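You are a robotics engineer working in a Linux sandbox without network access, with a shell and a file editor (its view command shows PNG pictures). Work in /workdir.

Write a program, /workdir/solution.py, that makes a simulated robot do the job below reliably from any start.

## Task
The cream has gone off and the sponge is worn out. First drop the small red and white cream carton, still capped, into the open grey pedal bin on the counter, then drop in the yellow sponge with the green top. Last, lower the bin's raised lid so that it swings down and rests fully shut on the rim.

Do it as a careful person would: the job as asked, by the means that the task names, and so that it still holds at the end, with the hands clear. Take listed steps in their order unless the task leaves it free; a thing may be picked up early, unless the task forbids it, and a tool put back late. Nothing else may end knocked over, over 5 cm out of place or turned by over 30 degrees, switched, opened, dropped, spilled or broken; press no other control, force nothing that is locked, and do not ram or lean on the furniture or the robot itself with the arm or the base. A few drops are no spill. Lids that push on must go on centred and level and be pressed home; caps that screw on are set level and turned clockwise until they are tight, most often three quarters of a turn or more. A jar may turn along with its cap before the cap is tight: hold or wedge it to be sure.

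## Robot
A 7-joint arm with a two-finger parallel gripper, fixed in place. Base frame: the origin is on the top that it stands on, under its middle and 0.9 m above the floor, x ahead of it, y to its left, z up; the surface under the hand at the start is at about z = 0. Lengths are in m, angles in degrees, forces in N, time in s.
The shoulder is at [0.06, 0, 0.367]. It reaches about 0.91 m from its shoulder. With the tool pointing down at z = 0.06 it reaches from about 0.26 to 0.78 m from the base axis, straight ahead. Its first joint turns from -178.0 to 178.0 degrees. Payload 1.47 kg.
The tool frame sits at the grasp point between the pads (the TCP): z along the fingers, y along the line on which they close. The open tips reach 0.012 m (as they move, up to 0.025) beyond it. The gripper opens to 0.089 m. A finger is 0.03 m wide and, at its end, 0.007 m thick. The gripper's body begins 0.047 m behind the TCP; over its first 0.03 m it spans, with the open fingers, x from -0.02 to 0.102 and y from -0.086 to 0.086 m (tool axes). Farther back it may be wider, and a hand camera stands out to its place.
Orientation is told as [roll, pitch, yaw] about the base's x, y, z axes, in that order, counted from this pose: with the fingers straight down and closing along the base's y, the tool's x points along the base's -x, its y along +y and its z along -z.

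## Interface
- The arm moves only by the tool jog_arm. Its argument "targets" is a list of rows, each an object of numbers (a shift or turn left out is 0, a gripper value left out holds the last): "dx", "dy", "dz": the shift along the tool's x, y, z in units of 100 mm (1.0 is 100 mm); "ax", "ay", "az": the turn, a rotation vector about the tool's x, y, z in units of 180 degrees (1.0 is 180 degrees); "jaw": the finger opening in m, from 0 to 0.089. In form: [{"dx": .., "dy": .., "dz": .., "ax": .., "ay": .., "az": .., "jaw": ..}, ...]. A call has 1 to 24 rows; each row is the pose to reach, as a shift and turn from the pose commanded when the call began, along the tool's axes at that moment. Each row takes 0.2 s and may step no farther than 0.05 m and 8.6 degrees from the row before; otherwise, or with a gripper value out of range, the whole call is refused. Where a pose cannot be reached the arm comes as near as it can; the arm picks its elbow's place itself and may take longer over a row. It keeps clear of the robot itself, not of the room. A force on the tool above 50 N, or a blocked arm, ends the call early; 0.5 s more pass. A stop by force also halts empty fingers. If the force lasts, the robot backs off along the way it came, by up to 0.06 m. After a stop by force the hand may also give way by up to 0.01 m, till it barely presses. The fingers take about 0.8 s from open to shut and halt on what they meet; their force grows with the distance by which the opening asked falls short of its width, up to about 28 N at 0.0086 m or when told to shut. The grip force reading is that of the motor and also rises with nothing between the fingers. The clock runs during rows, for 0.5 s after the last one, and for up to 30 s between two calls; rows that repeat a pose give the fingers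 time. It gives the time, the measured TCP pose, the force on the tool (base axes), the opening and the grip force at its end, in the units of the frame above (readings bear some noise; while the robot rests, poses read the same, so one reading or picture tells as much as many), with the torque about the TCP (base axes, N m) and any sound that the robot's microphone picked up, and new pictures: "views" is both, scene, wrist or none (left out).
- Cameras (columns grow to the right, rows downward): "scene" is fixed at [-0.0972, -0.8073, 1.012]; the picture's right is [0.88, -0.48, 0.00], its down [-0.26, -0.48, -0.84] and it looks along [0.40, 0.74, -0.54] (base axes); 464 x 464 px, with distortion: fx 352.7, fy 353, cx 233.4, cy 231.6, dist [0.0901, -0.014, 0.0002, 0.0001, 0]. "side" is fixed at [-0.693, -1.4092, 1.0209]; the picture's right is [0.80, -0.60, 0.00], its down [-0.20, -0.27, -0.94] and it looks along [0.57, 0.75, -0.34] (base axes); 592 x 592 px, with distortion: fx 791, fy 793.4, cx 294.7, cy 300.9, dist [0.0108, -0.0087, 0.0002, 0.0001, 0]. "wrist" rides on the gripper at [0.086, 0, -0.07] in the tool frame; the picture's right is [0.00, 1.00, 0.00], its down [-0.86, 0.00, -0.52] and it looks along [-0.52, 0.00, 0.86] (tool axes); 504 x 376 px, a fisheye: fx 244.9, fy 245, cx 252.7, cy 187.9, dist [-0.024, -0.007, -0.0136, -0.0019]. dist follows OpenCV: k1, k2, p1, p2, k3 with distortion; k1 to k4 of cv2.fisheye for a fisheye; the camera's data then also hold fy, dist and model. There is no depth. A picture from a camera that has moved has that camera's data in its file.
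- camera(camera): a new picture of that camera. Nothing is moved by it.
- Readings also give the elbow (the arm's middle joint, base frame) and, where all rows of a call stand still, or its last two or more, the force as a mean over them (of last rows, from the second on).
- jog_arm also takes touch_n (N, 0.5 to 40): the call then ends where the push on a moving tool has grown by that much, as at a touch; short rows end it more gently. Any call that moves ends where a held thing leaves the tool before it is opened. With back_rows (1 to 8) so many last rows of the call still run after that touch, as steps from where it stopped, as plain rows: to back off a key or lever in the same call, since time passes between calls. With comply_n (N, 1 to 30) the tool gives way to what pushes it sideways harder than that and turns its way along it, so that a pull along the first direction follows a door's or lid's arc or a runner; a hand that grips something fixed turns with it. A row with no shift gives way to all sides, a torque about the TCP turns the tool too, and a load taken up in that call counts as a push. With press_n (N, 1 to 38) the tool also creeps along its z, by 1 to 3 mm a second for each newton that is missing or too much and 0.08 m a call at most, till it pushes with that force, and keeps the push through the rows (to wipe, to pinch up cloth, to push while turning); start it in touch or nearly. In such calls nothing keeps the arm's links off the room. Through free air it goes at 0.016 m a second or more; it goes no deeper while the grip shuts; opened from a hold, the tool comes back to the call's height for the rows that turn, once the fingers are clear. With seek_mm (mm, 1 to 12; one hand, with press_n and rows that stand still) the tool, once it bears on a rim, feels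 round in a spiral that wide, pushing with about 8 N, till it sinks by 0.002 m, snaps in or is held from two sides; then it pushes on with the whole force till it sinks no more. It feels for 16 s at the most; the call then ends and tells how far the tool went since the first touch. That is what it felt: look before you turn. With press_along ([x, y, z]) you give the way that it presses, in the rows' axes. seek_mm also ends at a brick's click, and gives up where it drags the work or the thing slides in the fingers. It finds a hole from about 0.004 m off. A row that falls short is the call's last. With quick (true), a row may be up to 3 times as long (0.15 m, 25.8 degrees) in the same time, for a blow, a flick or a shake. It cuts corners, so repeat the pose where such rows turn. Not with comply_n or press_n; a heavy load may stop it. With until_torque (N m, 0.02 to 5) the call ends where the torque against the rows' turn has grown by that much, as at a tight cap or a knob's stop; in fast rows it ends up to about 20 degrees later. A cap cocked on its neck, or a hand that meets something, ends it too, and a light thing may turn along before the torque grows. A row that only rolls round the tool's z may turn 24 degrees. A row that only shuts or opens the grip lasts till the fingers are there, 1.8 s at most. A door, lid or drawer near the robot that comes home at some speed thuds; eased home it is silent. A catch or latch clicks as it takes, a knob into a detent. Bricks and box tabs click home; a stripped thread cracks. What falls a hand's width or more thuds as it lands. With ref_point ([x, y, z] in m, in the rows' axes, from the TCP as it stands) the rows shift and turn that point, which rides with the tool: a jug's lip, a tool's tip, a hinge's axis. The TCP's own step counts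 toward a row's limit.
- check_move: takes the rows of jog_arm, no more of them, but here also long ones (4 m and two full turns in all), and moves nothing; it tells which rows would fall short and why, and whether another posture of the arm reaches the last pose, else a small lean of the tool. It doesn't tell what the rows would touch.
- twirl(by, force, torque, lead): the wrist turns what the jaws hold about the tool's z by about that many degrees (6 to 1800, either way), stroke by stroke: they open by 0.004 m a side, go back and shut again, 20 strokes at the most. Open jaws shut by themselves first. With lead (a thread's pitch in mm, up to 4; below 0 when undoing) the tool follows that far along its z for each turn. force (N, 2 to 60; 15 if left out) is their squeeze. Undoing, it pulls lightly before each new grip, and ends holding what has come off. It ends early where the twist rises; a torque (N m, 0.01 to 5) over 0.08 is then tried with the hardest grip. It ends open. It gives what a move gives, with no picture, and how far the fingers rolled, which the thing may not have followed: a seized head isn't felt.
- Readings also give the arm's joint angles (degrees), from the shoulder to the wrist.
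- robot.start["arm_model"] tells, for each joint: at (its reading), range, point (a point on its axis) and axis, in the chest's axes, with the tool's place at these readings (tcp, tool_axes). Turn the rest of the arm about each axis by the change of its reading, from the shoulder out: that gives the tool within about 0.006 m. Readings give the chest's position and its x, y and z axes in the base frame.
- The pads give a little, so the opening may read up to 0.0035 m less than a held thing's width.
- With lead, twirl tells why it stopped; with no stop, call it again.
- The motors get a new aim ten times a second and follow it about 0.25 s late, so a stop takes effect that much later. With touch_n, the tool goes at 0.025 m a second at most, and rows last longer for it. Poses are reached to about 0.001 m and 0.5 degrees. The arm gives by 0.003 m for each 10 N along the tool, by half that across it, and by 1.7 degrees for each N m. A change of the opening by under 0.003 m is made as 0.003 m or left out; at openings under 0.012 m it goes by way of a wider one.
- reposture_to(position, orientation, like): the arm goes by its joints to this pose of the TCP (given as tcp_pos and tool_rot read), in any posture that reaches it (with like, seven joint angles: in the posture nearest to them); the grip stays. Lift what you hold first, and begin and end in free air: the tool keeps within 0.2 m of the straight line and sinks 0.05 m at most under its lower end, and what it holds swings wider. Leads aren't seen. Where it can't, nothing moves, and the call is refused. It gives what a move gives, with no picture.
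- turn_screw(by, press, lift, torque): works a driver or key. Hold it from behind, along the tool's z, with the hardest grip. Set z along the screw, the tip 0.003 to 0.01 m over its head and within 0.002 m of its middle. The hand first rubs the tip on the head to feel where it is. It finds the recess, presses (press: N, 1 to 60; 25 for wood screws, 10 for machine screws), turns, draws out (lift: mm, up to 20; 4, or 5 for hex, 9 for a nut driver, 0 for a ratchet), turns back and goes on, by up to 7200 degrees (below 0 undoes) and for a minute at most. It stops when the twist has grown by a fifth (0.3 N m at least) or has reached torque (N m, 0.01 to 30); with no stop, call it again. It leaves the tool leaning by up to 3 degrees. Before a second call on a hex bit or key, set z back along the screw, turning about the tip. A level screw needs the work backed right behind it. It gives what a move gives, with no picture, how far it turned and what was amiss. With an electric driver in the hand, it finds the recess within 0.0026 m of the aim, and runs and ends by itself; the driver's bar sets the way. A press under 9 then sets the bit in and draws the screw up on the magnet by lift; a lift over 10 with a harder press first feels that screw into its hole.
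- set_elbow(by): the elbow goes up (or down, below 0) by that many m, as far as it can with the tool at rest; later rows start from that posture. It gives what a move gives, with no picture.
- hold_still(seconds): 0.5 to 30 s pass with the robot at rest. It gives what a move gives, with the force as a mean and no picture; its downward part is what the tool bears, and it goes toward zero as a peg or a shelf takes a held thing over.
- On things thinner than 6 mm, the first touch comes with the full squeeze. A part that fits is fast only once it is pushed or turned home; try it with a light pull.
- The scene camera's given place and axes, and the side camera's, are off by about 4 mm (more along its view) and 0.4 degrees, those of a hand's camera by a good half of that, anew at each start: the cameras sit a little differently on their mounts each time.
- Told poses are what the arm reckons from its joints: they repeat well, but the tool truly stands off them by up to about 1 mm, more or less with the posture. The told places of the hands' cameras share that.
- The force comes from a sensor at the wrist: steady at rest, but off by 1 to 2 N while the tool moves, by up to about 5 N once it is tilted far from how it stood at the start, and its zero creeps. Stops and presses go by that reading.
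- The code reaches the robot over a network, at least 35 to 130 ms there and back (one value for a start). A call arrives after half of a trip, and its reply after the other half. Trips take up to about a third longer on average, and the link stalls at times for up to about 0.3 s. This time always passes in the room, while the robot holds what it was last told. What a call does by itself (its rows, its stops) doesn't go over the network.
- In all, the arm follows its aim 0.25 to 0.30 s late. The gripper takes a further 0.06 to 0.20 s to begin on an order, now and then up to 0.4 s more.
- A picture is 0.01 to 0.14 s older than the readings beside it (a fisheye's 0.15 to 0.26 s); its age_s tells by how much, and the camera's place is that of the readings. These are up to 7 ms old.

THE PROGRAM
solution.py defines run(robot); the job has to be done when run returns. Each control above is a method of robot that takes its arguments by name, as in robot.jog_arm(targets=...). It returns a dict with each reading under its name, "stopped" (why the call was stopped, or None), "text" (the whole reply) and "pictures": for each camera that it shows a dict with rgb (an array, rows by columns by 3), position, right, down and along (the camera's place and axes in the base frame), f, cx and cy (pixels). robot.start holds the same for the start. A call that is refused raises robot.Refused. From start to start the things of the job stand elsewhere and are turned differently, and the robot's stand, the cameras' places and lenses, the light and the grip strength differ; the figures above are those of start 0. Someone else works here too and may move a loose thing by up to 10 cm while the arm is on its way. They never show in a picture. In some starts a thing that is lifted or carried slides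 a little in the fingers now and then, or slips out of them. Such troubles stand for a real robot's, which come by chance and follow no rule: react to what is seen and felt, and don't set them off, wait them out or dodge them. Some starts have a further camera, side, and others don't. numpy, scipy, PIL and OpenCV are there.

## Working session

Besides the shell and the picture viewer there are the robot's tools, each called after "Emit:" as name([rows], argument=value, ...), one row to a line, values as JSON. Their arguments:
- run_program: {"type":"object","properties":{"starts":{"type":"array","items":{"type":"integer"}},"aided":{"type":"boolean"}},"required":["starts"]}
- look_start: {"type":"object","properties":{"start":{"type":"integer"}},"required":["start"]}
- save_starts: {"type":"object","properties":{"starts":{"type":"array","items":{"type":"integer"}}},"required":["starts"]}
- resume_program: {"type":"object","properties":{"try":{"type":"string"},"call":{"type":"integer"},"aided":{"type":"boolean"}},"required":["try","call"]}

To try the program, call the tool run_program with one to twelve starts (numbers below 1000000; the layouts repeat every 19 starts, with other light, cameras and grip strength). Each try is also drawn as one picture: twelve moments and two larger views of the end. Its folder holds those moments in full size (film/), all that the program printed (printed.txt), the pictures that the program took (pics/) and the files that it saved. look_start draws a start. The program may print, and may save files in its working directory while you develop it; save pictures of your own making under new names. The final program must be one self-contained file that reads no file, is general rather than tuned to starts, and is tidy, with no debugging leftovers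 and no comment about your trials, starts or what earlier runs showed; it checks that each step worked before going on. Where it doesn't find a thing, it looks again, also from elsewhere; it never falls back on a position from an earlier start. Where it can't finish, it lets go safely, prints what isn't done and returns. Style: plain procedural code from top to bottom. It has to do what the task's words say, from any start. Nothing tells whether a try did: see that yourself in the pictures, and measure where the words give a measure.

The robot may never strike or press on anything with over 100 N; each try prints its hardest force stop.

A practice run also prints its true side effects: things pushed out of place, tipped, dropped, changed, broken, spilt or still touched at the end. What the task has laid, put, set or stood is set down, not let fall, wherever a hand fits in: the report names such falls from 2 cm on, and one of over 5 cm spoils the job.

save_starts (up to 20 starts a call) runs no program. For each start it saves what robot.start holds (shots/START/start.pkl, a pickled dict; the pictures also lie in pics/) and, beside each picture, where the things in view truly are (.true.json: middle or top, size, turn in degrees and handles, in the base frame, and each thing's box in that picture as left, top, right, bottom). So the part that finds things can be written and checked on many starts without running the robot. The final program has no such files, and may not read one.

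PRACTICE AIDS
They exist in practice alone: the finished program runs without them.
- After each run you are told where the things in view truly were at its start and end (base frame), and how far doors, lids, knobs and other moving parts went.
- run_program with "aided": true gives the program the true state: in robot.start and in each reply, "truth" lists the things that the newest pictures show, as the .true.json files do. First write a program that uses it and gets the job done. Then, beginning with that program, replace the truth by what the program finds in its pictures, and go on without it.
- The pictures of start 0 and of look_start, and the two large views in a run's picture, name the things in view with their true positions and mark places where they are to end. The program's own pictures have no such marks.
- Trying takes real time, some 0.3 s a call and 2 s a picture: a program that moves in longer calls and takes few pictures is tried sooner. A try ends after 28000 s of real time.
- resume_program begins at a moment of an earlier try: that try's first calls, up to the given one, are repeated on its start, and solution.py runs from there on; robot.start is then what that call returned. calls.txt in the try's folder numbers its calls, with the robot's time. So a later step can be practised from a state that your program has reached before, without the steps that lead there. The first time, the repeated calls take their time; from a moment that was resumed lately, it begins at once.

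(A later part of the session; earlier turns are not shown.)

View /workdir/runs/018_start305/film.png

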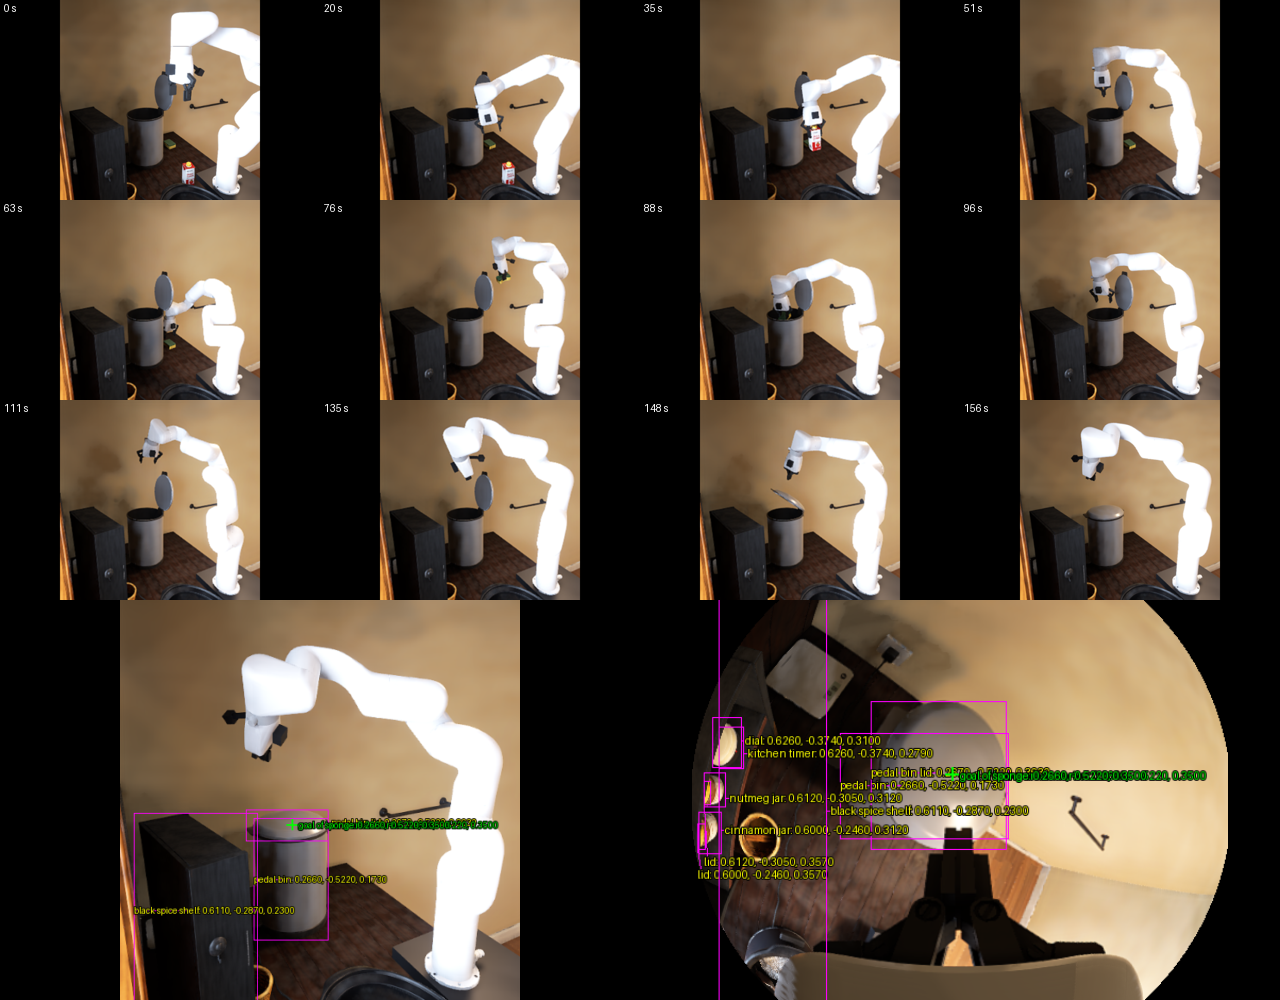

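View /workdir/runs/018_start308/film.png

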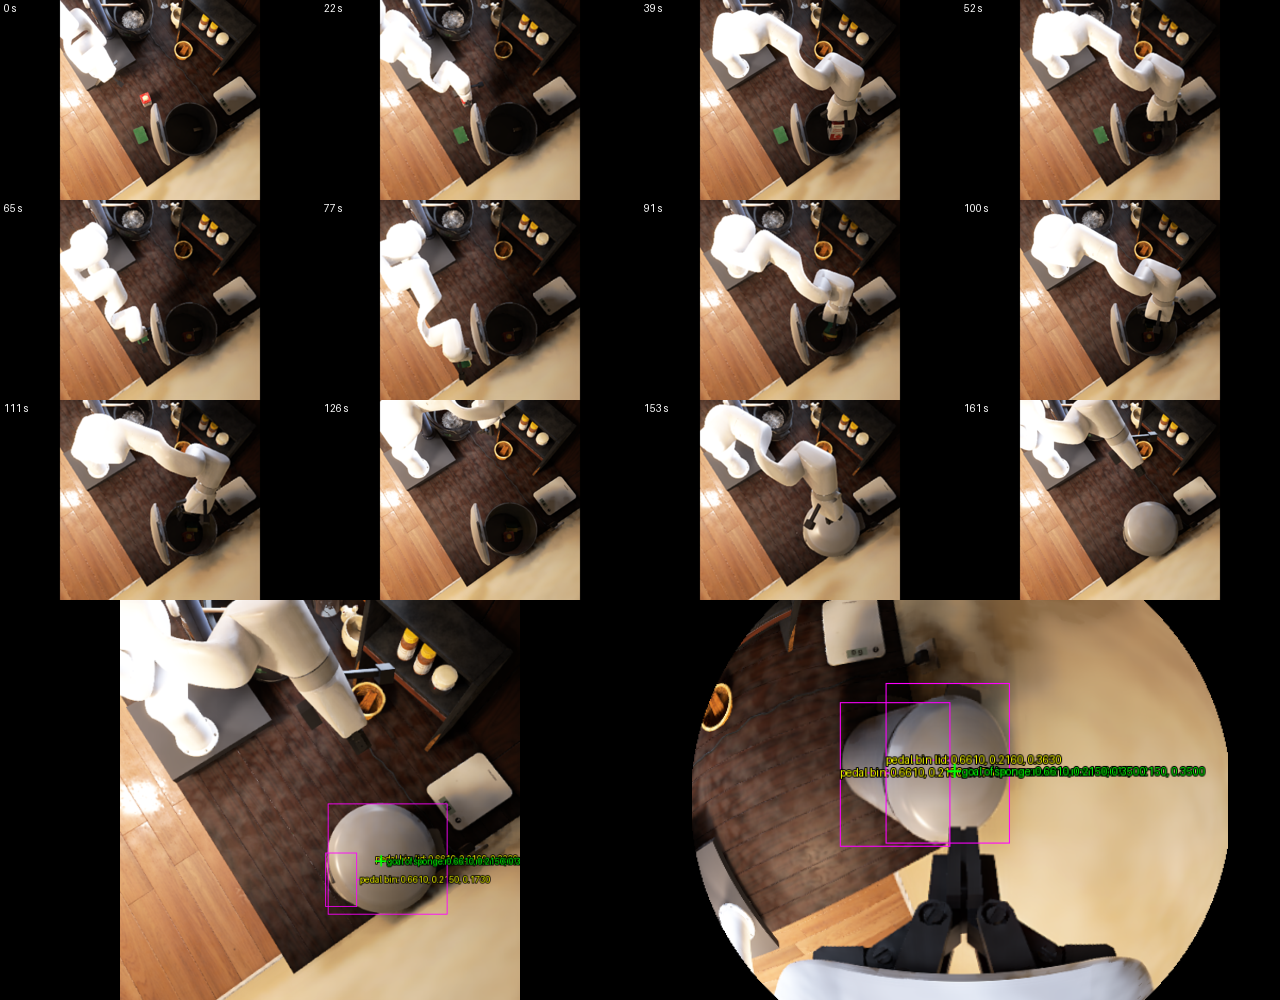

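```bash
cd /workdir; cp solution.py sol_018.py; for s in 305 308; do ls runs/018_start$s/pics | grep png | tr '\n' ' '; echo; awk '{printf "%s:%s ", $1, substr($4,1,3)}' runs/018_start$s/calls.txt; echo; done
```

```text
000_scene.png 000_wrist.png 003_wrist.png 007_wrist.png 017_wrist.png 018_scene.png 030_wrist.png 042_wrist.png 043_scene.png 052_wrist.png 053_scene.png 055_wrist.png 058_wrist.png 060_wrist.png 064_wrist.png 066_wrist.png 069_wrist.png 070_scene.png 072_wrist.png 077_wrist.png 078_scene.png 084_scene.png 087_wrist.png 
1:rep 2:cam 3:rep 4:rep 5:cam 6:jog 7:jog 8:jog 9:jog 10:rep 11:rep 12:rep 13:cam 14:cam 15:jog 16:jog 17:jog 18:jog 19:jog 20:rep 21:rep 22:rep 23:cam 24:jog 25:jog 26:jog 27:jog 28:rep 29:rep 30:rep 31:rep 32:cam 33:cam 34:jog 35:jog 36:jog 37:jog 38:jog 39:jog 40:cam 41:cam 42:rep 43:cam 44:rep 45:cam 46:rep 47:cam 48:rep 49:rep 50:cam 51:rep 52:cam 53:rep 54:cam 55:cam 56:rep 57:cam 58:jog 59:rep 60:rep 61:cam 62:cam 63:jog 64:jog 65:jog 66:jog 67:cam 68:rep 69:rep 70:cam 
000_scene.png 000_side.png 000_wrist.png 003_wrist.png 006_wrist.png 016_wrist.png 017_scene.png 029_wrist.png 043_wrist.png 044_scene.png 053_wrist.png 054_scene.png 055_side.png 058_wrist.png 060_wrist.png 063_wrist.png 065_wrist.png 069_wrist.png 071_wrist.png 072_scene.png 075_wrist.png 079_wrist.png 080_scene.png 086_scene.png 088_wrist.png 
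1:rep 2:cam 3:rep 4:cam 5:jog 6:jog 7:jog 8:jog 9:rep 10:rep 11:rep 12:cam 13:cam 14:jog 15:jog 16:jog 17:jog 18:jog 19:rep 20:rep 21:rep 22:cam 23:jog 24:jog 25:jog 26:jog 27:rep 28:rep 29:rep 30:rep 31:rep 32:cam 33:cam 34:jog 35:jog 36:jog 37:jog 38:jog 39:jog 40:cam 41:cam 42:cam 43:rep 44:cam 45:rep 46:cam 47:rep 48:cam 49:rep 50:cam 51:rep 52:rep 53:cam 54:rep 55:cam 56:cam 57:rep 58:rep 59:cam 60:jog 61:rep 62:cam 63:cam 64:jog 65:jog 66:jog 67:jog 68:cam 69:rep 70:cam 
```

```bash
cd /workdir; cat > inb.py <<'EOF'
import sys, cv2, numpy as np
ims=[]
for a in sys.argv[1:]:
    im=cv2.imread(a); im=(255*(im/255.)**0.5).astype(np.uint8); im=cv2.resize(im,(504,376))
    cv2.putText(im,a[5:].replace('/pics',''),(5,15),0,0.5,(0,255,0),1); ims.append(im)
ims+= [np.zeros_like(ims[0])]*(-len(ims)%3)
cv2.imwrite('pics/m.png',np.vstack([np.hstack(ims[i:i+3]) for i in range(0,len(ims),3)]))
EOF
python3 inb.py runs/018_start305/pics/{052,055,058}_wrist.png runs/018_start308/pics/{053,058,075}_wrist.png
```

```text
(no output)
```

View /workdir/pics/m.png

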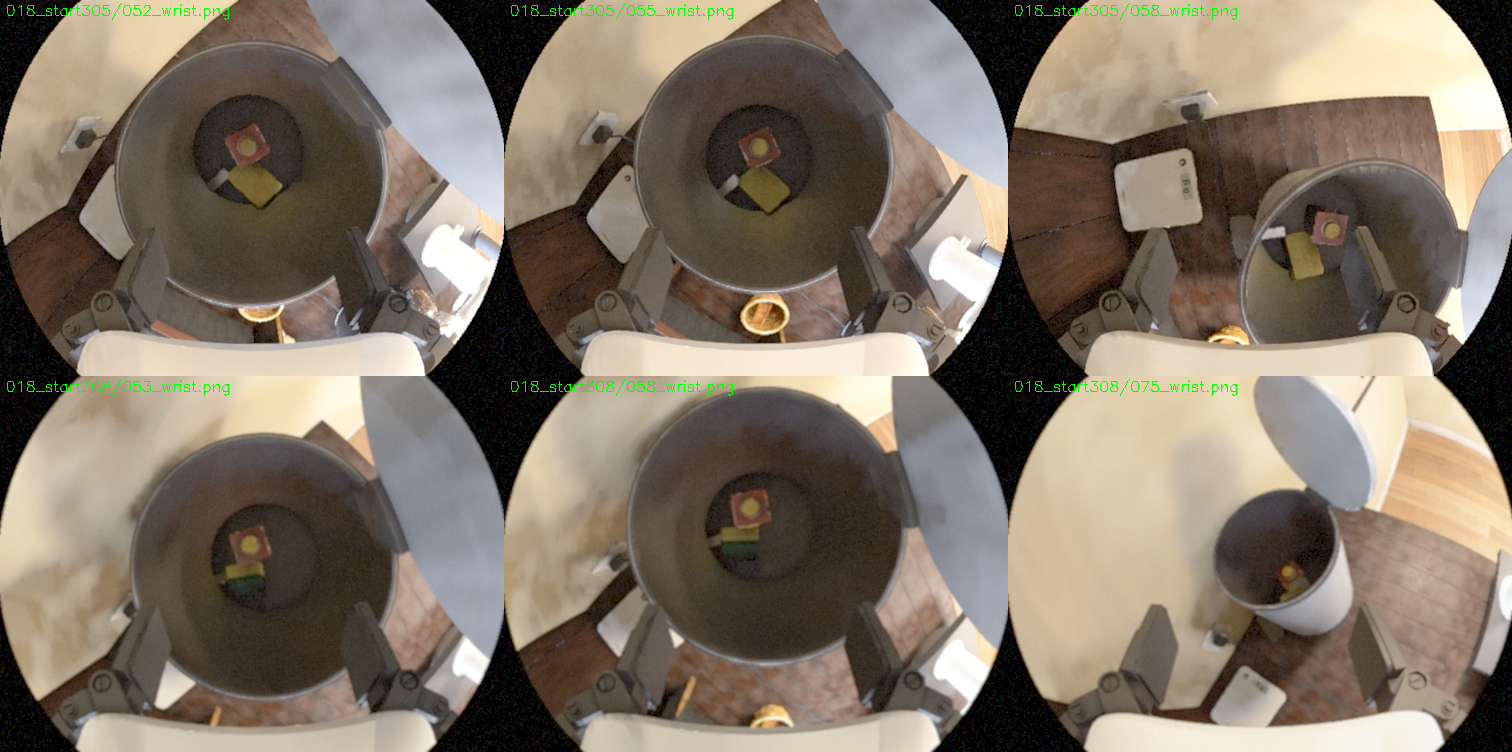

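Emit:
run_program(starts=[312,313,314,315,316,317,318,1339,2332,4567,77777,123456])

```text
start 312: the program ran to its end; ended at 163 s after 67 calls; force stops 0; side effects: none; picture: runs/019_start312/film.png
truly, at the start (base frame, m): heavy cream carton middle [0.431, 0.062, 0.067], turned 83.0 degrees; pedal bin middle [0.542, -0.191, 0.173], turned -50.0 degrees; sponge middle [0.317, -0.252, 0.016]; pedal bin lid middle [0.655, -0.096, 0.474], turned to 94.0 degrees (shut 0.0, open 94.0); lid middle [0.563, 0.285, 0.357], turned -37.0 degrees; lid middle [0.613, 0.252, 0.357], turned -37.0 degrees; cinnamon jar middle [0.563, 0.285, 0.312], turned -37.0 degrees
truly, at the end (base frame, m): pedal bin middle [0.542, -0.191, 0.173], turned -50.0 degrees; pedal bin lid middle [0.541, -0.192, 0.363], turned to -0.0 degrees (shut 0.0, open 94.0); lid middle [0.613, 0.252, 0.357], turned -37.0 degrees; lid middle [0.563, 0.285, 0.357], turned -37.0 degrees
truly, parts that move: pedal bin lid turns from 0 (shut) to 94 (open) degrees: 94 at the start, 0 to 94 on the way, -0 at the end; dial turns from 0 (shut) to 355 (open) degrees: 0 at the start, 0 to 0 on the way, 0 at the end; pedal turns from 0 (shut) to 6 (open) degrees: -0 at the start, -0 to -0 on the way, -0 at the end; dish cupboard drawer slides from 0 (shut) to 465 (open) mm: -0 at the start, -0 to -0 on the way, -0 at the end
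The carton and the sponge are in the bin and its lid is shut.

start 313: the program ran to its end; ended at 289 s after 110 calls; force stops 0; side effects: none; picture: runs/019_start313/film.png
truly, at the start (base frame, m): heavy cream carton middle [0.223, 0.252, 0.067], turned -158.0 degrees; pedal bin middle [0.382, -0.013, 0.173], turned 43.0 degrees; sponge middle [0.216, -0.128, 0.016]; pedal bin lid middle [0.382, -0.013, 0.363], turned to -0.0 degrees (shut 0.0, open 94.0)
truly, at the end (base frame, m): pedal bin middle [0.382, -0.011, 0.173], turned 43.0 degrees; pedal bin lid middle [0.383, -0.012, 0.363], turned to -0.0 degrees (shut 0.0, open 94.0)
truly, parts that move: pedal bin lid turns from 0 (shut) to 94 (open) degrees: -0 at the start, -0 to 94 on the way, -0 at the end; pedal turns from 0 (shut) to 6 (open) degrees: -0 at the start, -0 to -0 on the way, -0 at the end; kitchen scale tare button slides from 0 (shut) to 2 (open) mm: -0 at the start, -0 to -0 on the way, -0 at the end; dial turns from 0 (shut) to 355 (open) degrees: 0 at the start, 0 to 0 on the way, 0 at the end; slow cooker dial turns from 0 (shut) to 180 (open) degrees: 0 at the start, 0 to 0 on the way, 0 at the end
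The carton and the sponge are in the bin and its lid is shut.

start 314: the program ran to its end; ended at 121 s after 48 calls; force stops 0; side effects: none; picture: runs/019_start314/film.png
truly, at the start (base frame, m): heavy cream carton middle [0.351, -0.301, 0.067], turned -3.0 degrees; pedal bin middle [0.218, -0.61, 0.173], turned -100.0 degrees; sponge middle [0.002, -0.522, 0.016]; pedal bin lid middle [0.364, -0.635, 0.474], turned to 94.0 degrees (shut 0.0, open 94.0); lid middle [0.6, -0.246, 0.357], turned -82.0 degrees; cinnamon jar middle [0.6, -0.246, 0.312], turned -82.0 degrees; lid middle [0.612, -0.305, 0.357], turned -82.0 degrees
truly, at the end (base frame, m): heavy cream carton middle [0.223, -0.632, 0.091], turned 53.0 degrees; pedal bin middle [0.218, -0.61, 0.173], turned -100.0 degrees; sponge middle [0.224, -0.538, 0.073]; pedal bin lid middle [0.217, -0.61, 0.363], turned to -0.0 degrees (shut 0.0, open 94.0); lid middle [0.612, -0.305, 0.357], turned -82.0 degrees; dial middle [0.626, -0.374, 0.31], turned to 0.0 degrees (shut 0.0, open 355.0); lid middle [0.6, -0.246, 0.357], turned -82.0 degrees; nutmeg jar middle [0.612, -0.305, 0.312], turned -82.0 degrees; kitchen timer middle [0.626, -0.374, 0.279], turned -80.0 degrees
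truly, parts that move: pedal bin lid turns from 0 (shut) to 94 (open) degrees: 94 at the start, -0 to 94 on the way, -0 at the end; dial turns from 0 (shut) to 355 (open) degrees: 0 at the start, 0 to 0 on the way, 0 at the end; pedal turns from 0 (shut) to 6 (open) degrees: -0 at the start, -0 to -0 on the way, -0 at the end; dish cupboard drawer slides from 0 (shut) to 465 (open) mm: -0 at the start, -0 to -0 on the way, -0 at the end; kitchen scale tare button slides from 0 (shut) to 2 (open) mm: -0 at the start, -0 to -0 on the way, -0 at the end
The carton and the sponge are in the bin and its lid is shut.

start 315: the program ran to its end; ended at 125 s after 51 calls; force stops 0; side effects: none; picture: runs/019_start315/film.png
truly, at the start (base frame, m): heavy cream carton middle [0.088, 0.506, 0.067], turned 137.0 degrees; pedal bin middle [0.398, 0.622, 0.173], turned -135.0 degrees; sponge middle [0.429, 0.374, 0.016]; pedal bin lid middle [0.502, 0.516, 0.474], turned to 94.0 degrees (shut 0.0, open 94.0)
truly, at the end (base frame, m): heavy cream carton middle [0.443, 0.661, 0.09], turned 36.0 degrees; pedal bin middle [0.398, 0.622, 0.173], turned -135.0 degrees; sponge middle [0.364, 0.603, 0.063]; pedal bin lid middle [0.397, 0.622, 0.363], turned to -0.0 degrees (shut 0.0, open 94.0)
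truly, parts that move: pedal bin lid turns from 0 (shut) to 94 (open) degrees: 94 at the start, -0 to 94 on the way, -0 at the end; pedal turns from 0 (shut) to 6 (open) degrees: -0 at the start, -0 to -0 on the way, -0 at the end; dial turns from 0 (shut) to 355 (open) degrees: 0 at the start, 0 to 0 on the way, 0 at the end
The carton and the sponge are in the bin and its lid is shut.

start 316: the program ran to its end; ended at 127 s after 56 calls; force stops 0; side effects: none; picture: runs/019_start316/film.png
truly, at the start (base frame, m): heavy cream carton middle [0.345, -0.323, 0.067], turned 90.0 degrees; pedal bin middle [0.224, -0.717, 0.173], turned 61.0 degrees; sponge middle [0.031, -0.406, 0.016]; pedal bin lid middle [0.095, -0.645, 0.474], turned to 94.0 degrees (shut 0.0, open 94.0)
truly, at the end (base frame, m): heavy cream carton middle [0.277, -0.743, 0.09], turned -9.0 degrees; pedal bin middle [0.224, -0.717, 0.173], turned 61.0 degrees; sponge middle [0.166, -0.676, 0.04]; pedal bin lid middle [0.225, -0.718, 0.363], turned to -0.0 degrees (shut 0.0, open 94.0); lid middle [0.612, -0.405, 0.357], turned -82.0 degrees; lid middle [0.6, -0.346, 0.357], turned -82.0 degrees; dial middle [0.626, -0.474, 0.31], turned to 0.0 degrees (shut 0.0, open 355.0); nutmeg jar middle [0.612, -0.405, 0.312], turned -82.0 degrees
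truly, parts that move: pedal bin lid turns from 0 (shut) to 94 (open) degrees: 94 at the start, -0 to 94 on the way, -0 at the end; dial turns from 0 (shut) to 355 (open) degrees: 0 at the start, 0 to 0 on the way, 0 at the end; pedal turns from 0 (shut) to 6 (open) degrees: -0 at the start, -0 to -0 on the way, -0 at the end; dish cupboard drawer slides from 0 (shut) to 465 (open) mm: -0 at the start, -0 to -0 on the way, -0 at the end
The carton and the sponge are in the bin and its lid is shut.

start 317: the program ran to its end; ended at 136 s after 53 calls; force stops 0; side effects: none; picture: runs/019_start317/film.png
truly, at the start (base frame, m): heavy cream carton middle [0.165, -0.197, 0.067], turned -97.0 degrees; pedal bin middle [0.228, -0.529, 0.173], turned 91.0 degrees; sponge middle [0.009, -0.273, 0.016]; pedal bin lid middle [0.08, -0.533, 0.474], turned to 94.0 degrees (shut 0.0, open 94.0); cinnamon jar middle [0.6, -0.246, 0.312], turned -82.0 degrees
truly, at the end (base frame, m): heavy cream carton middle [0.215, -0.531, 0.091], turned -172.0 degrees; pedal bin middle [0.228, -0.529, 0.173], turned 91.0 degrees; sponge middle [0.286, -0.573, 0.051]; pedal bin lid middle [0.229, -0.529, 0.363], turned to -0.0 degrees (shut 0.0, open 94.0); lid middle [0.612, -0.305, 0.357], turned -82.0 degrees; lid middle [0.6, -0.246, 0.357], turned -82.0 degrees; dial middle [0.626, -0.374, 0.31], turned to 0.0 degrees (shut 0.0, open 355.0); nutmeg jar middle [0.612, -0.305, 0.312], turned -82.0 degrees; cinnamon jar middle [0.6, -0.246, 0.312], turned -82.0 degrees
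truly, parts that move: pedal bin lid turns from 0 (shut) to 94 (open) degrees: 94 at the start, -0 to 94 on the way, -0 at the end; dial turns from 0 (shut) to 355 (open) degrees: 0 at the start, 0 to 0 on the way, 0 at the end; pedal turns from 0 (shut) to 6 (open) degrees: -0 at the start, -0 to -0 on the way, -0 at the end; dish cupboard drawer slides from 0 (shut) to 465 (open) mm: -0 at the start, -0 to -0 on the way, -0 at the end; slow cooker dial turns from 0 (shut) to 180 (open) degrees: 0 at the start, 0 to 0 on the way, 0 at the end
The carton and the sponge are in the bin and its lid is shut.

start 318: the program ran to its end; ended at 134 s after 52 calls; force stops 0; side effects: none; picture: runs/019_start318/film.png
truly, at the start (base frame, m): heavy cream carton middle [0.327, -0.317, 0.067], turned 161.0 degrees; pedal bin middle [0.226, -0.536, 0.173], turned 170.0 degrees; sponge middle [0.098, -0.275, 0.016]; pedal bin lid middle [0.2, -0.682, 0.474], turned to 94.0 degrees (shut 0.0, open 94.0); lid middle [0.6, -0.196, 0.357], turned -82.0 degrees; cinnamon jar middle [0.6, -0.196, 0.312], turned -82.0 degrees
truly, at the end (base frame, m): heavy cream carton middle [0.222, -0.54, 0.091], turned 132.0 degrees; pedal bin middle [0.226, -0.536, 0.173], turned 170.0 degrees; sponge middle [0.306, -0.567, 0.072]; pedal bin lid middle [0.226, -0.535, 0.363], turned to -0.0 degrees (shut 0.0, open 94.0)
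truly, parts that move: pedal bin lid turns from 0 (shut) to 94 (open) degrees: 94 at the start, -0 to 94 on the way, -0 at the end; dial turns from 0 (shut) to 355 (open) degrees: 0 at the start, 0 to 0 on the way, 0 at the end; pedal turns from 0 (shut) to 6 (open) degrees: -0 at the start, -0 to -0 on the way, -0 at the end; dish cupboard drawer slides from 0 (shut) to 465 (open) mm: -0 at the start, -0 to -0 on the way, -0 at the end; kitchen scale tare button slides from 0 (shut) to 2 (open) mm: -0 at the start, -0 to -0 on the way, -0 at the end
The carton and the sponge are in the bin and its lid is shut.

start 1339: the program ran to its end; ended at 179 s after 70 calls; force stops 0; side effects: none; picture: runs/019_start1339/film.png
truly, at the start (base frame, m): heavy cream carton middle [0.223, 0.252, 0.067], turned -158.0 degrees; pedal bin middle [0.382, -0.013, 0.173], turned 43.0 degrees; sponge middle [0.216, -0.128, 0.016]; pedal bin lid middle [0.382, -0.013, 0.363], turned to -0.0 degrees (shut 0.0, open 94.0)
truly, at the end (base frame, m): heavy cream carton middle [0.436, -0.013, 0.087], turned 6.0 degrees; pedal bin middle [0.382, -0.013, 0.173], turned 43.0 degrees; sponge middle [0.33, 0.001, 0.04]; pedal bin lid middle [0.383, -0.013, 0.363], turned to -0.0 degrees (shut 0.0, open 94.0)
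truly, parts that move: pedal bin lid turns from 0 (shut) to 94 (open) degrees: -0 at the start, -0 to 94 on the way, -0 at the end; dial turns from 0 (shut) to 355 (open) degrees: 0 at the start, 0 to 0 on the way, 0 at the end; pedal turns from 0 (shut) to 6 (open) degrees: -0 at the start, -0 to -0 on the way, -0 at the end
The carton and the sponge are in the bin and its lid is shut.

start 2332: the program ran to its end; ended at 127 s after 52 calls; force stops 0; side effects: none; picture: runs/019_start2332/film.png
truly, at the start (base frame, m): heavy cream carton middle [0.327, -0.317, 0.067], turned 161.0 degrees; pedal bin middle [0.226, -0.536, 0.173], turned 170.0 degrees; sponge middle [0.098, -0.275, 0.016]; pedal bin lid middle [0.2, -0.682, 0.474], turned to 94.0 degrees (shut 0.0, open 94.0); lid middle [0.6, -0.196, 0.357], turned -82.0 degrees; cinnamon jar middle [0.6, -0.196, 0.312], turned -82.0 degrees; lid middle [0.612, -0.255, 0.357], turned -82.0 degrees
truly, at the end (base frame, m): heavy cream carton middle [0.263, -0.581, 0.089], turned 39.0 degrees; pedal bin middle [0.226, -0.536, 0.173], turned 170.0 degrees; sponge middle [0.179, -0.502, 0.04]; pedal bin lid middle [0.226, -0.535, 0.363], turned to -0.0 degrees (shut 0.0, open 94.0)
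truly, parts that move: pedal bin lid turns from 0 (shut) to 94 (open) degrees: 94 at the start, -0 to 94 on the way, -0 at the end; dial turns from 0 (shut) to 355 (open) degrees: 0 at the start, 0 to 0 on the way, 0 at the end; pedal turns from 0 (shut) to 6 (open) degrees: -0 at the start, -0 to -0 on the way, -0 at the end; kitchen scale tare button slides from 0 (shut) to 2 (open) mm: -0 at the start, -0 to -0 on the way, -0 at the end
The carton and the sponge are in the bin and its lid is shut.

start 4567: the program ran to its end; ended at 124 s after 50 calls; force stops 0; side effects: none; picture: runs/019_start4567/film.png
truly, at the start (base frame, m): heavy cream carton middle [0.067, 0.255, 0.067], turned -122.0 degrees; pedal bin middle [0.26, 0.559, 0.173], turned 44.0 degrees; sponge middle [0.308, 0.184, 0.016]; pedal bin lid middle [0.157, 0.665, 0.474], turned to 94.0 degrees (shut 0.0, open 94.0)
truly, at the end (base frame, m): heavy cream carton middle [0.269, 0.502, 0.089], turned -154.0 degrees; pedal bin middle [0.26, 0.559, 0.173], turned 44.0 degrees; sponge middle [0.258, 0.583, 0.07]; pedal bin lid middle [0.261, 0.558, 0.363], turned to -0.0 degrees (shut 0.0, open 94.0)
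truly, parts that move: pedal bin lid turns from 0 (shut) to 94 (open) degrees: 94 at the start, -0 to 94 on the way, -0 at the end; pedal turns from 0 (shut) to 6 (open) degrees: -0 at the start, -0 to -0 on the way, -0 at the end; dish cupboard drawer slides from 0 (shut) to 465 (open) mm: -0 at the start, -0 to -0 on the way, -0 at the end; slow cooker dial turns from 0 (shut) to 180 (open) degrees: 0 at the start, 0 to 0 on the way, 0 at the end; dial turns from 0 (shut) to 355 (open) degrees: 0 at the start, 0 to 0 on the way, 0 at the end
The carton and the sponge are in the bin and its lid is shut.

start 77777: the program ran to its end; ended at 128 s after 49 calls; force stops 0; side effects: none; picture: runs/019_start77777/film.png
truly, at the start (base frame, m): heavy cream carton middle [0.351, -0.301, 0.067], turned -3.0 degrees; pedal bin middle [0.218, -0.61, 0.173], turned -100.0 degrees; sponge middle [0.002, -0.522, 0.016]; pedal bin lid middle [0.364, -0.635, 0.474], turned to 94.0 degrees (shut 0.0, open 94.0); lid middle [0.6, -0.246, 0.357], turned -82.0 degrees; cinnamon jar middle [0.6, -0.246, 0.312], turned -82.0 degrees; lid middle [0.612, -0.305, 0.357], turned -82.0 degrees
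truly, at the end (base frame, m): heavy cream carton middle [0.221, -0.665, 0.088], turned 2.0 degrees; pedal bin middle [0.218, -0.61, 0.173], turned -100.0 degrees; sponge middle [0.184, -0.567, 0.075]; pedal bin lid middle [0.217, -0.61, 0.363], turned to -0.0 degrees (shut 0.0, open 94.0); lid middle [0.612, -0.305, 0.357], turned -82.0 degrees
truly, parts that move: pedal bin lid turns from 0 (shut) to 94 (open) degrees: 94 at the start, -0 to 94 on the way, -0 at the end; dial turns from 0 (shut) to 355 (open) degrees: 0 at the start, 0 to 0 on the way, 0 at the end; pedal turns from 0 (shut) to 6 (open) degrees: -0 at the start, -0 to -0 on the way, -0 at the end; dish cupboard drawer slides from 0 (shut) to 465 (open) mm: -0 at the start, -0 to -0 on the way, -0 at the end; kitchen scale tare button slides from 0 (shut) to 2 (open) mm: -0 at the start, -0 to -0 on the way, -0 at the end
The carton and the sponge are in the bin and its lid is shut.

start 123456: the program ran to its end; ended at 178 s after 70 calls; force stops 0; side effects: none; picture: runs/019_start123456/film.png
truly, at the start (base frame, m): heavy cream carton middle [0.165, -0.197, 0.067], turned -97.0 degrees; pedal bin middle [0.228, -0.529, 0.173], turned 91.0 degrees; sponge middle [0.009, -0.273, 0.016]; pedal bin lid middle [0.08, -0.533, 0.474], turned to 94.0 degrees (shut 0.0, open 94.0); lid middle [0.6, -0.246, 0.357], turned -82.0 degrees; cinnamon jar middle [0.6, -0.246, 0.312], turned -82.0 degrees
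truly, at the end (base frame, m): pedal bin middle [0.228, -0.529, 0.173], turned 91.0 degrees; pedal bin lid middle [0.229, -0.529, 0.363], turned to -0.0 degrees (shut 0.0, open 94.0); lid middle [0.612, -0.305, 0.357], turned -82.0 degrees; lid middle [0.6, -0.246, 0.357], turned -82.0 degrees; dial middle [0.626, -0.374, 0.31], turned to 0.0 degrees (shut 0.0, open 355.0); nutmeg jar middle [0.612, -0.305, 0.312], turned -82.0 degrees; cinnamon jar middle [0.6, -0.246, 0.312], turned -82.0 degrees; kitchen timer middle [0.626, -0.374, 0.279], turned -80.0 degrees
truly, parts that move: pedal bin lid turns from 0 (shut) to 94 (open) degrees: 94 at the start, -0 to 94 on the way, -0 at the end; dial turns from 0 (shut) to 355 (open) degrees: 0 at the start, 0 to 0 on the way, 0 at the end; slow cooker dial turns from 0 (shut) to 180 (open) degrees: 0 at the start, 0 to 0 on the way, 0 at the end; pedal turns from 0 (shut) to 6 (open) degrees: -0 at the start, -0 to -0 on the way, -0 at the end; dish cupboard drawer slides from 0 (shut) to 465 (open) mm: -0 at the start, -0 to -0 on the way, -0 at the end; kitchen scale tare button slides from 0 (shut) to 2 (open) mm: -0 at the start, -0 to -0 on the way, -0 at the end
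The carton and the sponge are in the bin and its lid is shut.
```

View /workdir/runs/019_start313/film.png

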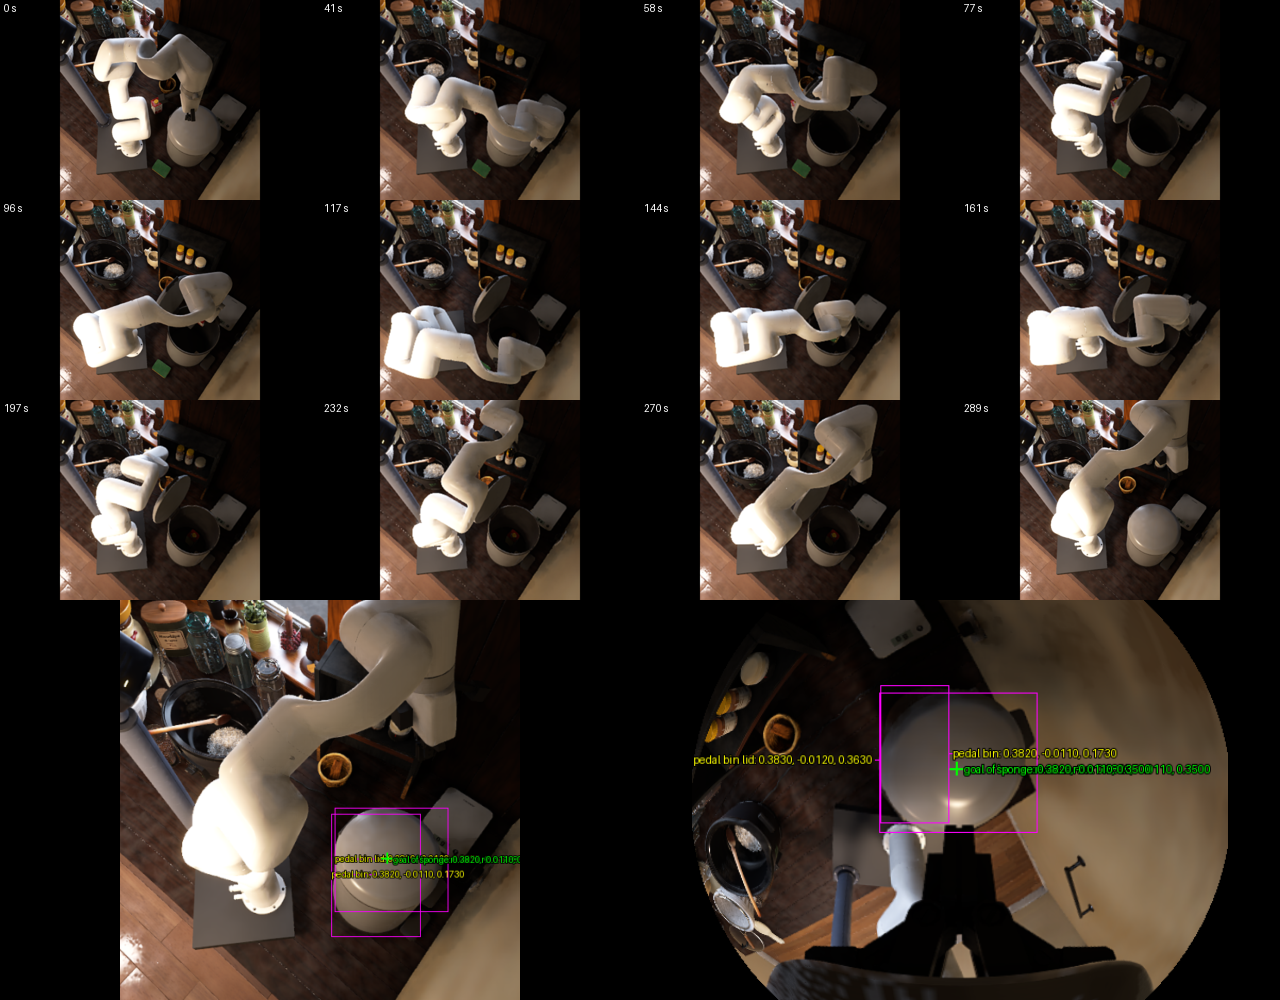

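```bash
cd /workdir; for s in 312 313 123456; do ls runs/019_start$s/pics | grep wrist.png | cut -c1-3| tr '\n' ' '; echo; awk '{printf "%s:%s@%d ", $1, substr($4,1,3), $2}' runs/019_start$s/calls.txt; echo; done; python3 inb.py $(ls runs/019_start313/pics/*wrist.png | tail -n +4)
```

```text
000 003 007 017 029 039 049 054 056 059 061 064 067 070 074 083 
1:rep@10 2:cam@10 3:rep@23 4:rep@24 5:cam@24 6:jog@26 7:jog@30 8:jog@32 9:jog@33 10:rep@38 11:rep@39 12:rep@42 13:cam@42 14:cam@42 15:jog@51 16:jog@53 17:jog@54 18:jog@56 19:jog@58 20:rep@64 21:rep@66 22:cam@66 23:jog@68 24:jog@71 25:jog@73 26:jog@75 27:rep@79 28:rep@81 29:rep@82 30:cam@82 31:cam@82 32:jog@89 33:jog@90 34:jog@92 35:jog@94 36:jog@95 37:jog@97 38:cam@97 39:cam@97 40:cam@97 41:rep@104 42:cam@104 43:rep@109 44:cam@109 45:rep@113 46:cam@113 47:rep@116 48:cam@116 49:rep@121 50:cam@121 51:rep@125 52:rep@127 53:cam@127 54:cam@128 55:rep@130 56:cam@130 57:jog@143 58:rep@145 59:cam@145 60:cam@145 61:jog@151 62:jog@156 63:jog@159 64:jog@160 65:cam@160 66:rep@163 67:cam@163 
000 001 008 021 028 039 052 062 072 077 079 082 084 089 091 097 098 104 106 109 113 116 120 124 128 136 
1:cam@19 2:jog@33 3:rep@35 4:rep@40 5:cam@41 6:jog@42 7:jog@45 8:jog@46 9:jog@51 10:jog@58 11:jog@60 12:jog@61 13:rep@65 14:cam@65 15:rep@71 16:rep@74 17:rep@76 18:rep@77 19:cam@77 20:jog@79 21:jog@82 22:jog@84 23:jog@86 24:rep@92 25:rep@93 26:rep@94 27:rep@95 28:cam@95 29:cam@95 30:jog@105 31:jog@106 32:jog@108 33:jog@110 34:jog@112 35:rep@116 36:rep@118 37:rep@120 38:cam@120 39:jog@122 40:jog@125 41:jog@127 42:jog@129 43:rep@133 44:rep@135 45:rep@136 46:cam@136 47:cam@137 48:jog@144 49:jog@146 50:jog@147 51:jog@149 52:jog@150 53:jog@152 54:cam@152 55:cam@152 56:cam@152 57:rep@161 58:cam@161 59:rep@165 60:cam@165 61:rep@169 62:cam@170 63:rep@176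 64:cam@176 65:rep@181 66:rep@182 67:rep@184 68:cam@184 69:rep@189 70:cam@189 71:rep@197 72:rep@198 73:rep@200 74:rep@202 75:cam@202 76:cam@202 77:cam@202 78:cam@202 79:rep@212 80:rep@214 81:cam@214 82:rep@219 83:cam@219 84:rep@223 85:rep@225 86:cam@225 87:rep@231 88:rep@233 89:cam@233 90:rep@239 91:rep@241 92:cam@241 93:rep@246 94:rep@248 95:cam@248 96:cam@249 97:rep@252 98:rep@254 99:cam@254 100:jog@269 101:rep@272 102:cam@272 103:cam@272 104:jog@277 105:jog@282 106:jog@285 107:jog@286 108:cam@286 109:rep@289 110:cam@289 
000 003 006 015 029 040 050 055 057 060 062 065 068 071 076 087 
1:rep@10 2:cam@10 3:rep@24 4:cam@24 5:jog@26 6:jog@29 7:jog@31 8:jog@33 9:rep@38 10:rep@40 11:cam@40 12:cam@40 13:jog@48 14:jog@50 15:jog@52 16:jog@54 17:jog@56 18:rep@61 19:rep@62 20:rep@64 21:rep@66 22:cam@66 23:jog@68 24:jog@71 25:jog@73 26:jog@75 27:rep@81 28:rep@83 29:rep@85 30:cam@85 31:cam@85 32:jog@93 33:jog@95 34:jog@97 35:jog@99 36:jog@100 37:jog@102 38:cam@102 39:cam@102 40:cam@103 41:rep@111 42:cam@112 43:rep@117 44:cam@117 45:rep@122 46:cam@122 47:rep@128 48:cam@128 49:rep@133 50:cam@133 51:rep@138 52:rep@139 53:cam@139 54:cam@141 55:rep@144 56:cam@144 57:jog@154 58:rep@157 59:rep@158 60:cam@158 61:cam@158 62:jog@163 63:jog@168 64:jog@171 65:jog@172 66:cam@172 67:rep@175 68:rep@176 69:rep@178 70:cam@178 
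```

```bash
cd /workdir; python3 inb.py runs/019_start313/pics/{072,077,089,091,097,098}_wrist.png runs/019_start312/pics/{049,054}_wrist.png runs/019_start123456/pics/050_wrist.png
```

```text
(no output)
```

View /workdir/pics/m.png

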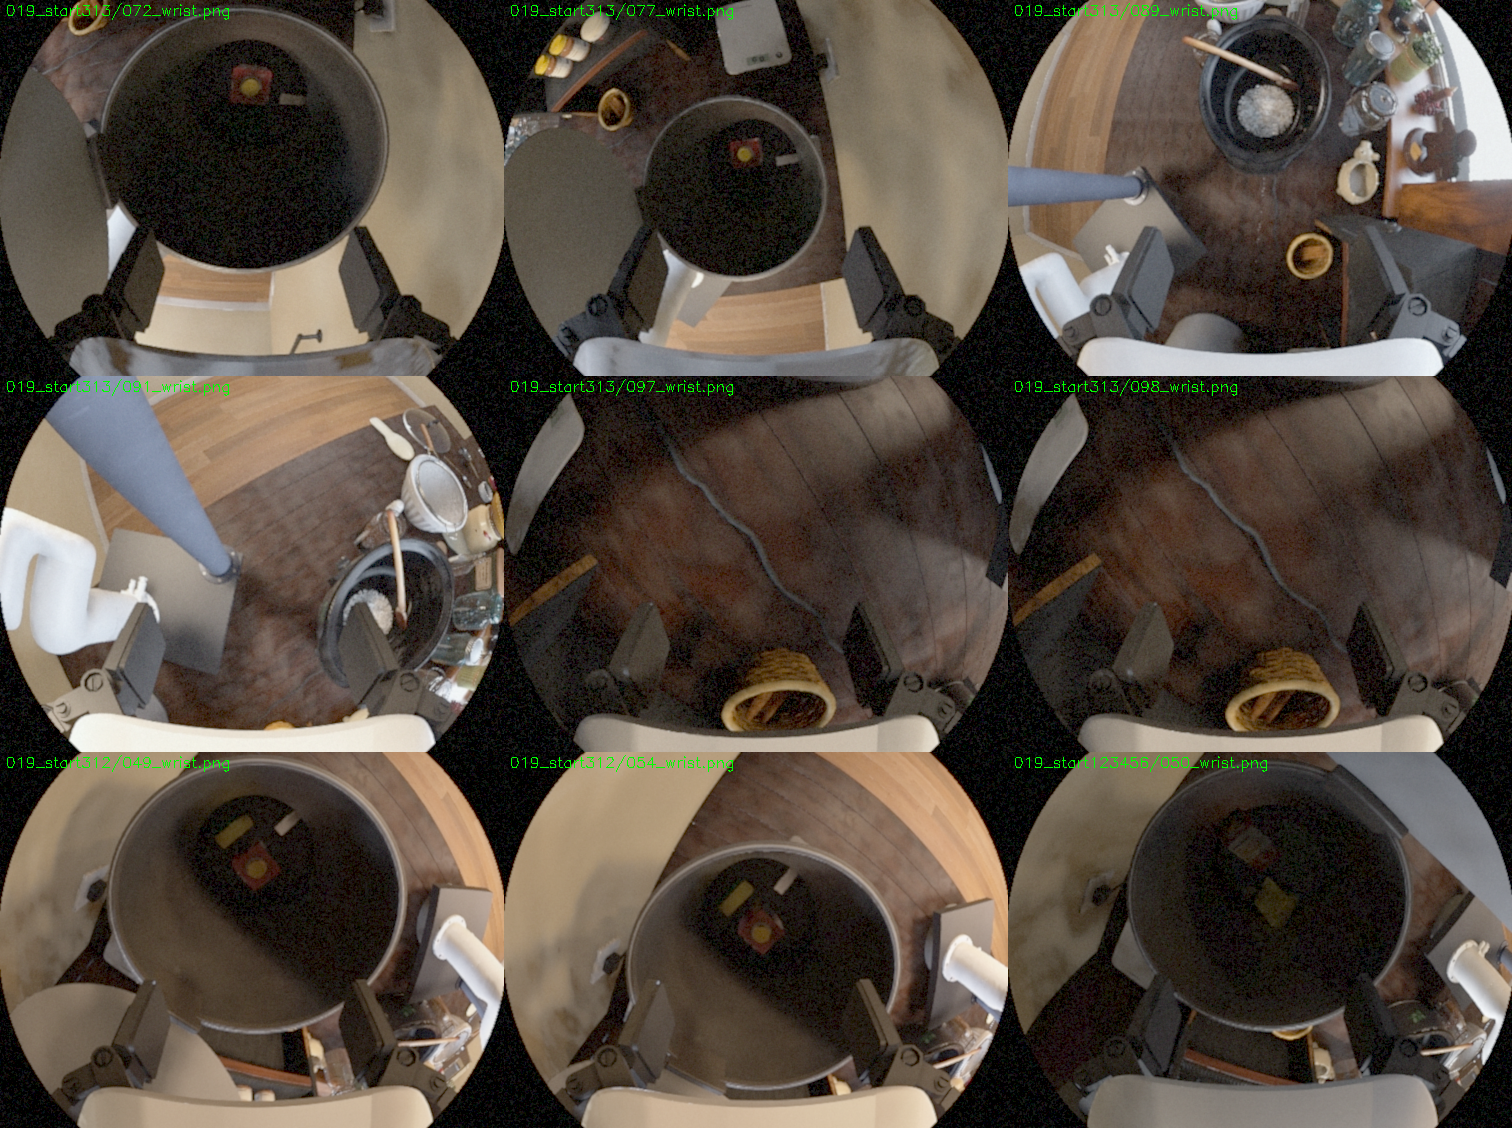

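```bash
cd /workdir; python3 - <<'EOF'
import cv2, numpy as np
ims=[]
for n in '062 072 077 079 104 106 109 124 128'.split():
    im=cv2.imread(f'runs/019_start313/pics/{n}_wrist.png').astype(np.float32)
    im=cv2.GaussianBlur(im,(0,0),2.0 if n!='062' else 0.5); im=(255*np.clip(im/(40 if n!='062' else 120),0,1)**0.6).astype(np.uint8)
    cv2.putText(im,n,(5,15),0,0.5,(0,255,0),1); ims.append(im)
cv2.imwrite('pics/m.png',np.vstack([np.hstack(ims[i:i+3]) for i in range(0,len(ims),3)]))
EOF
```

```text
(no output)
```

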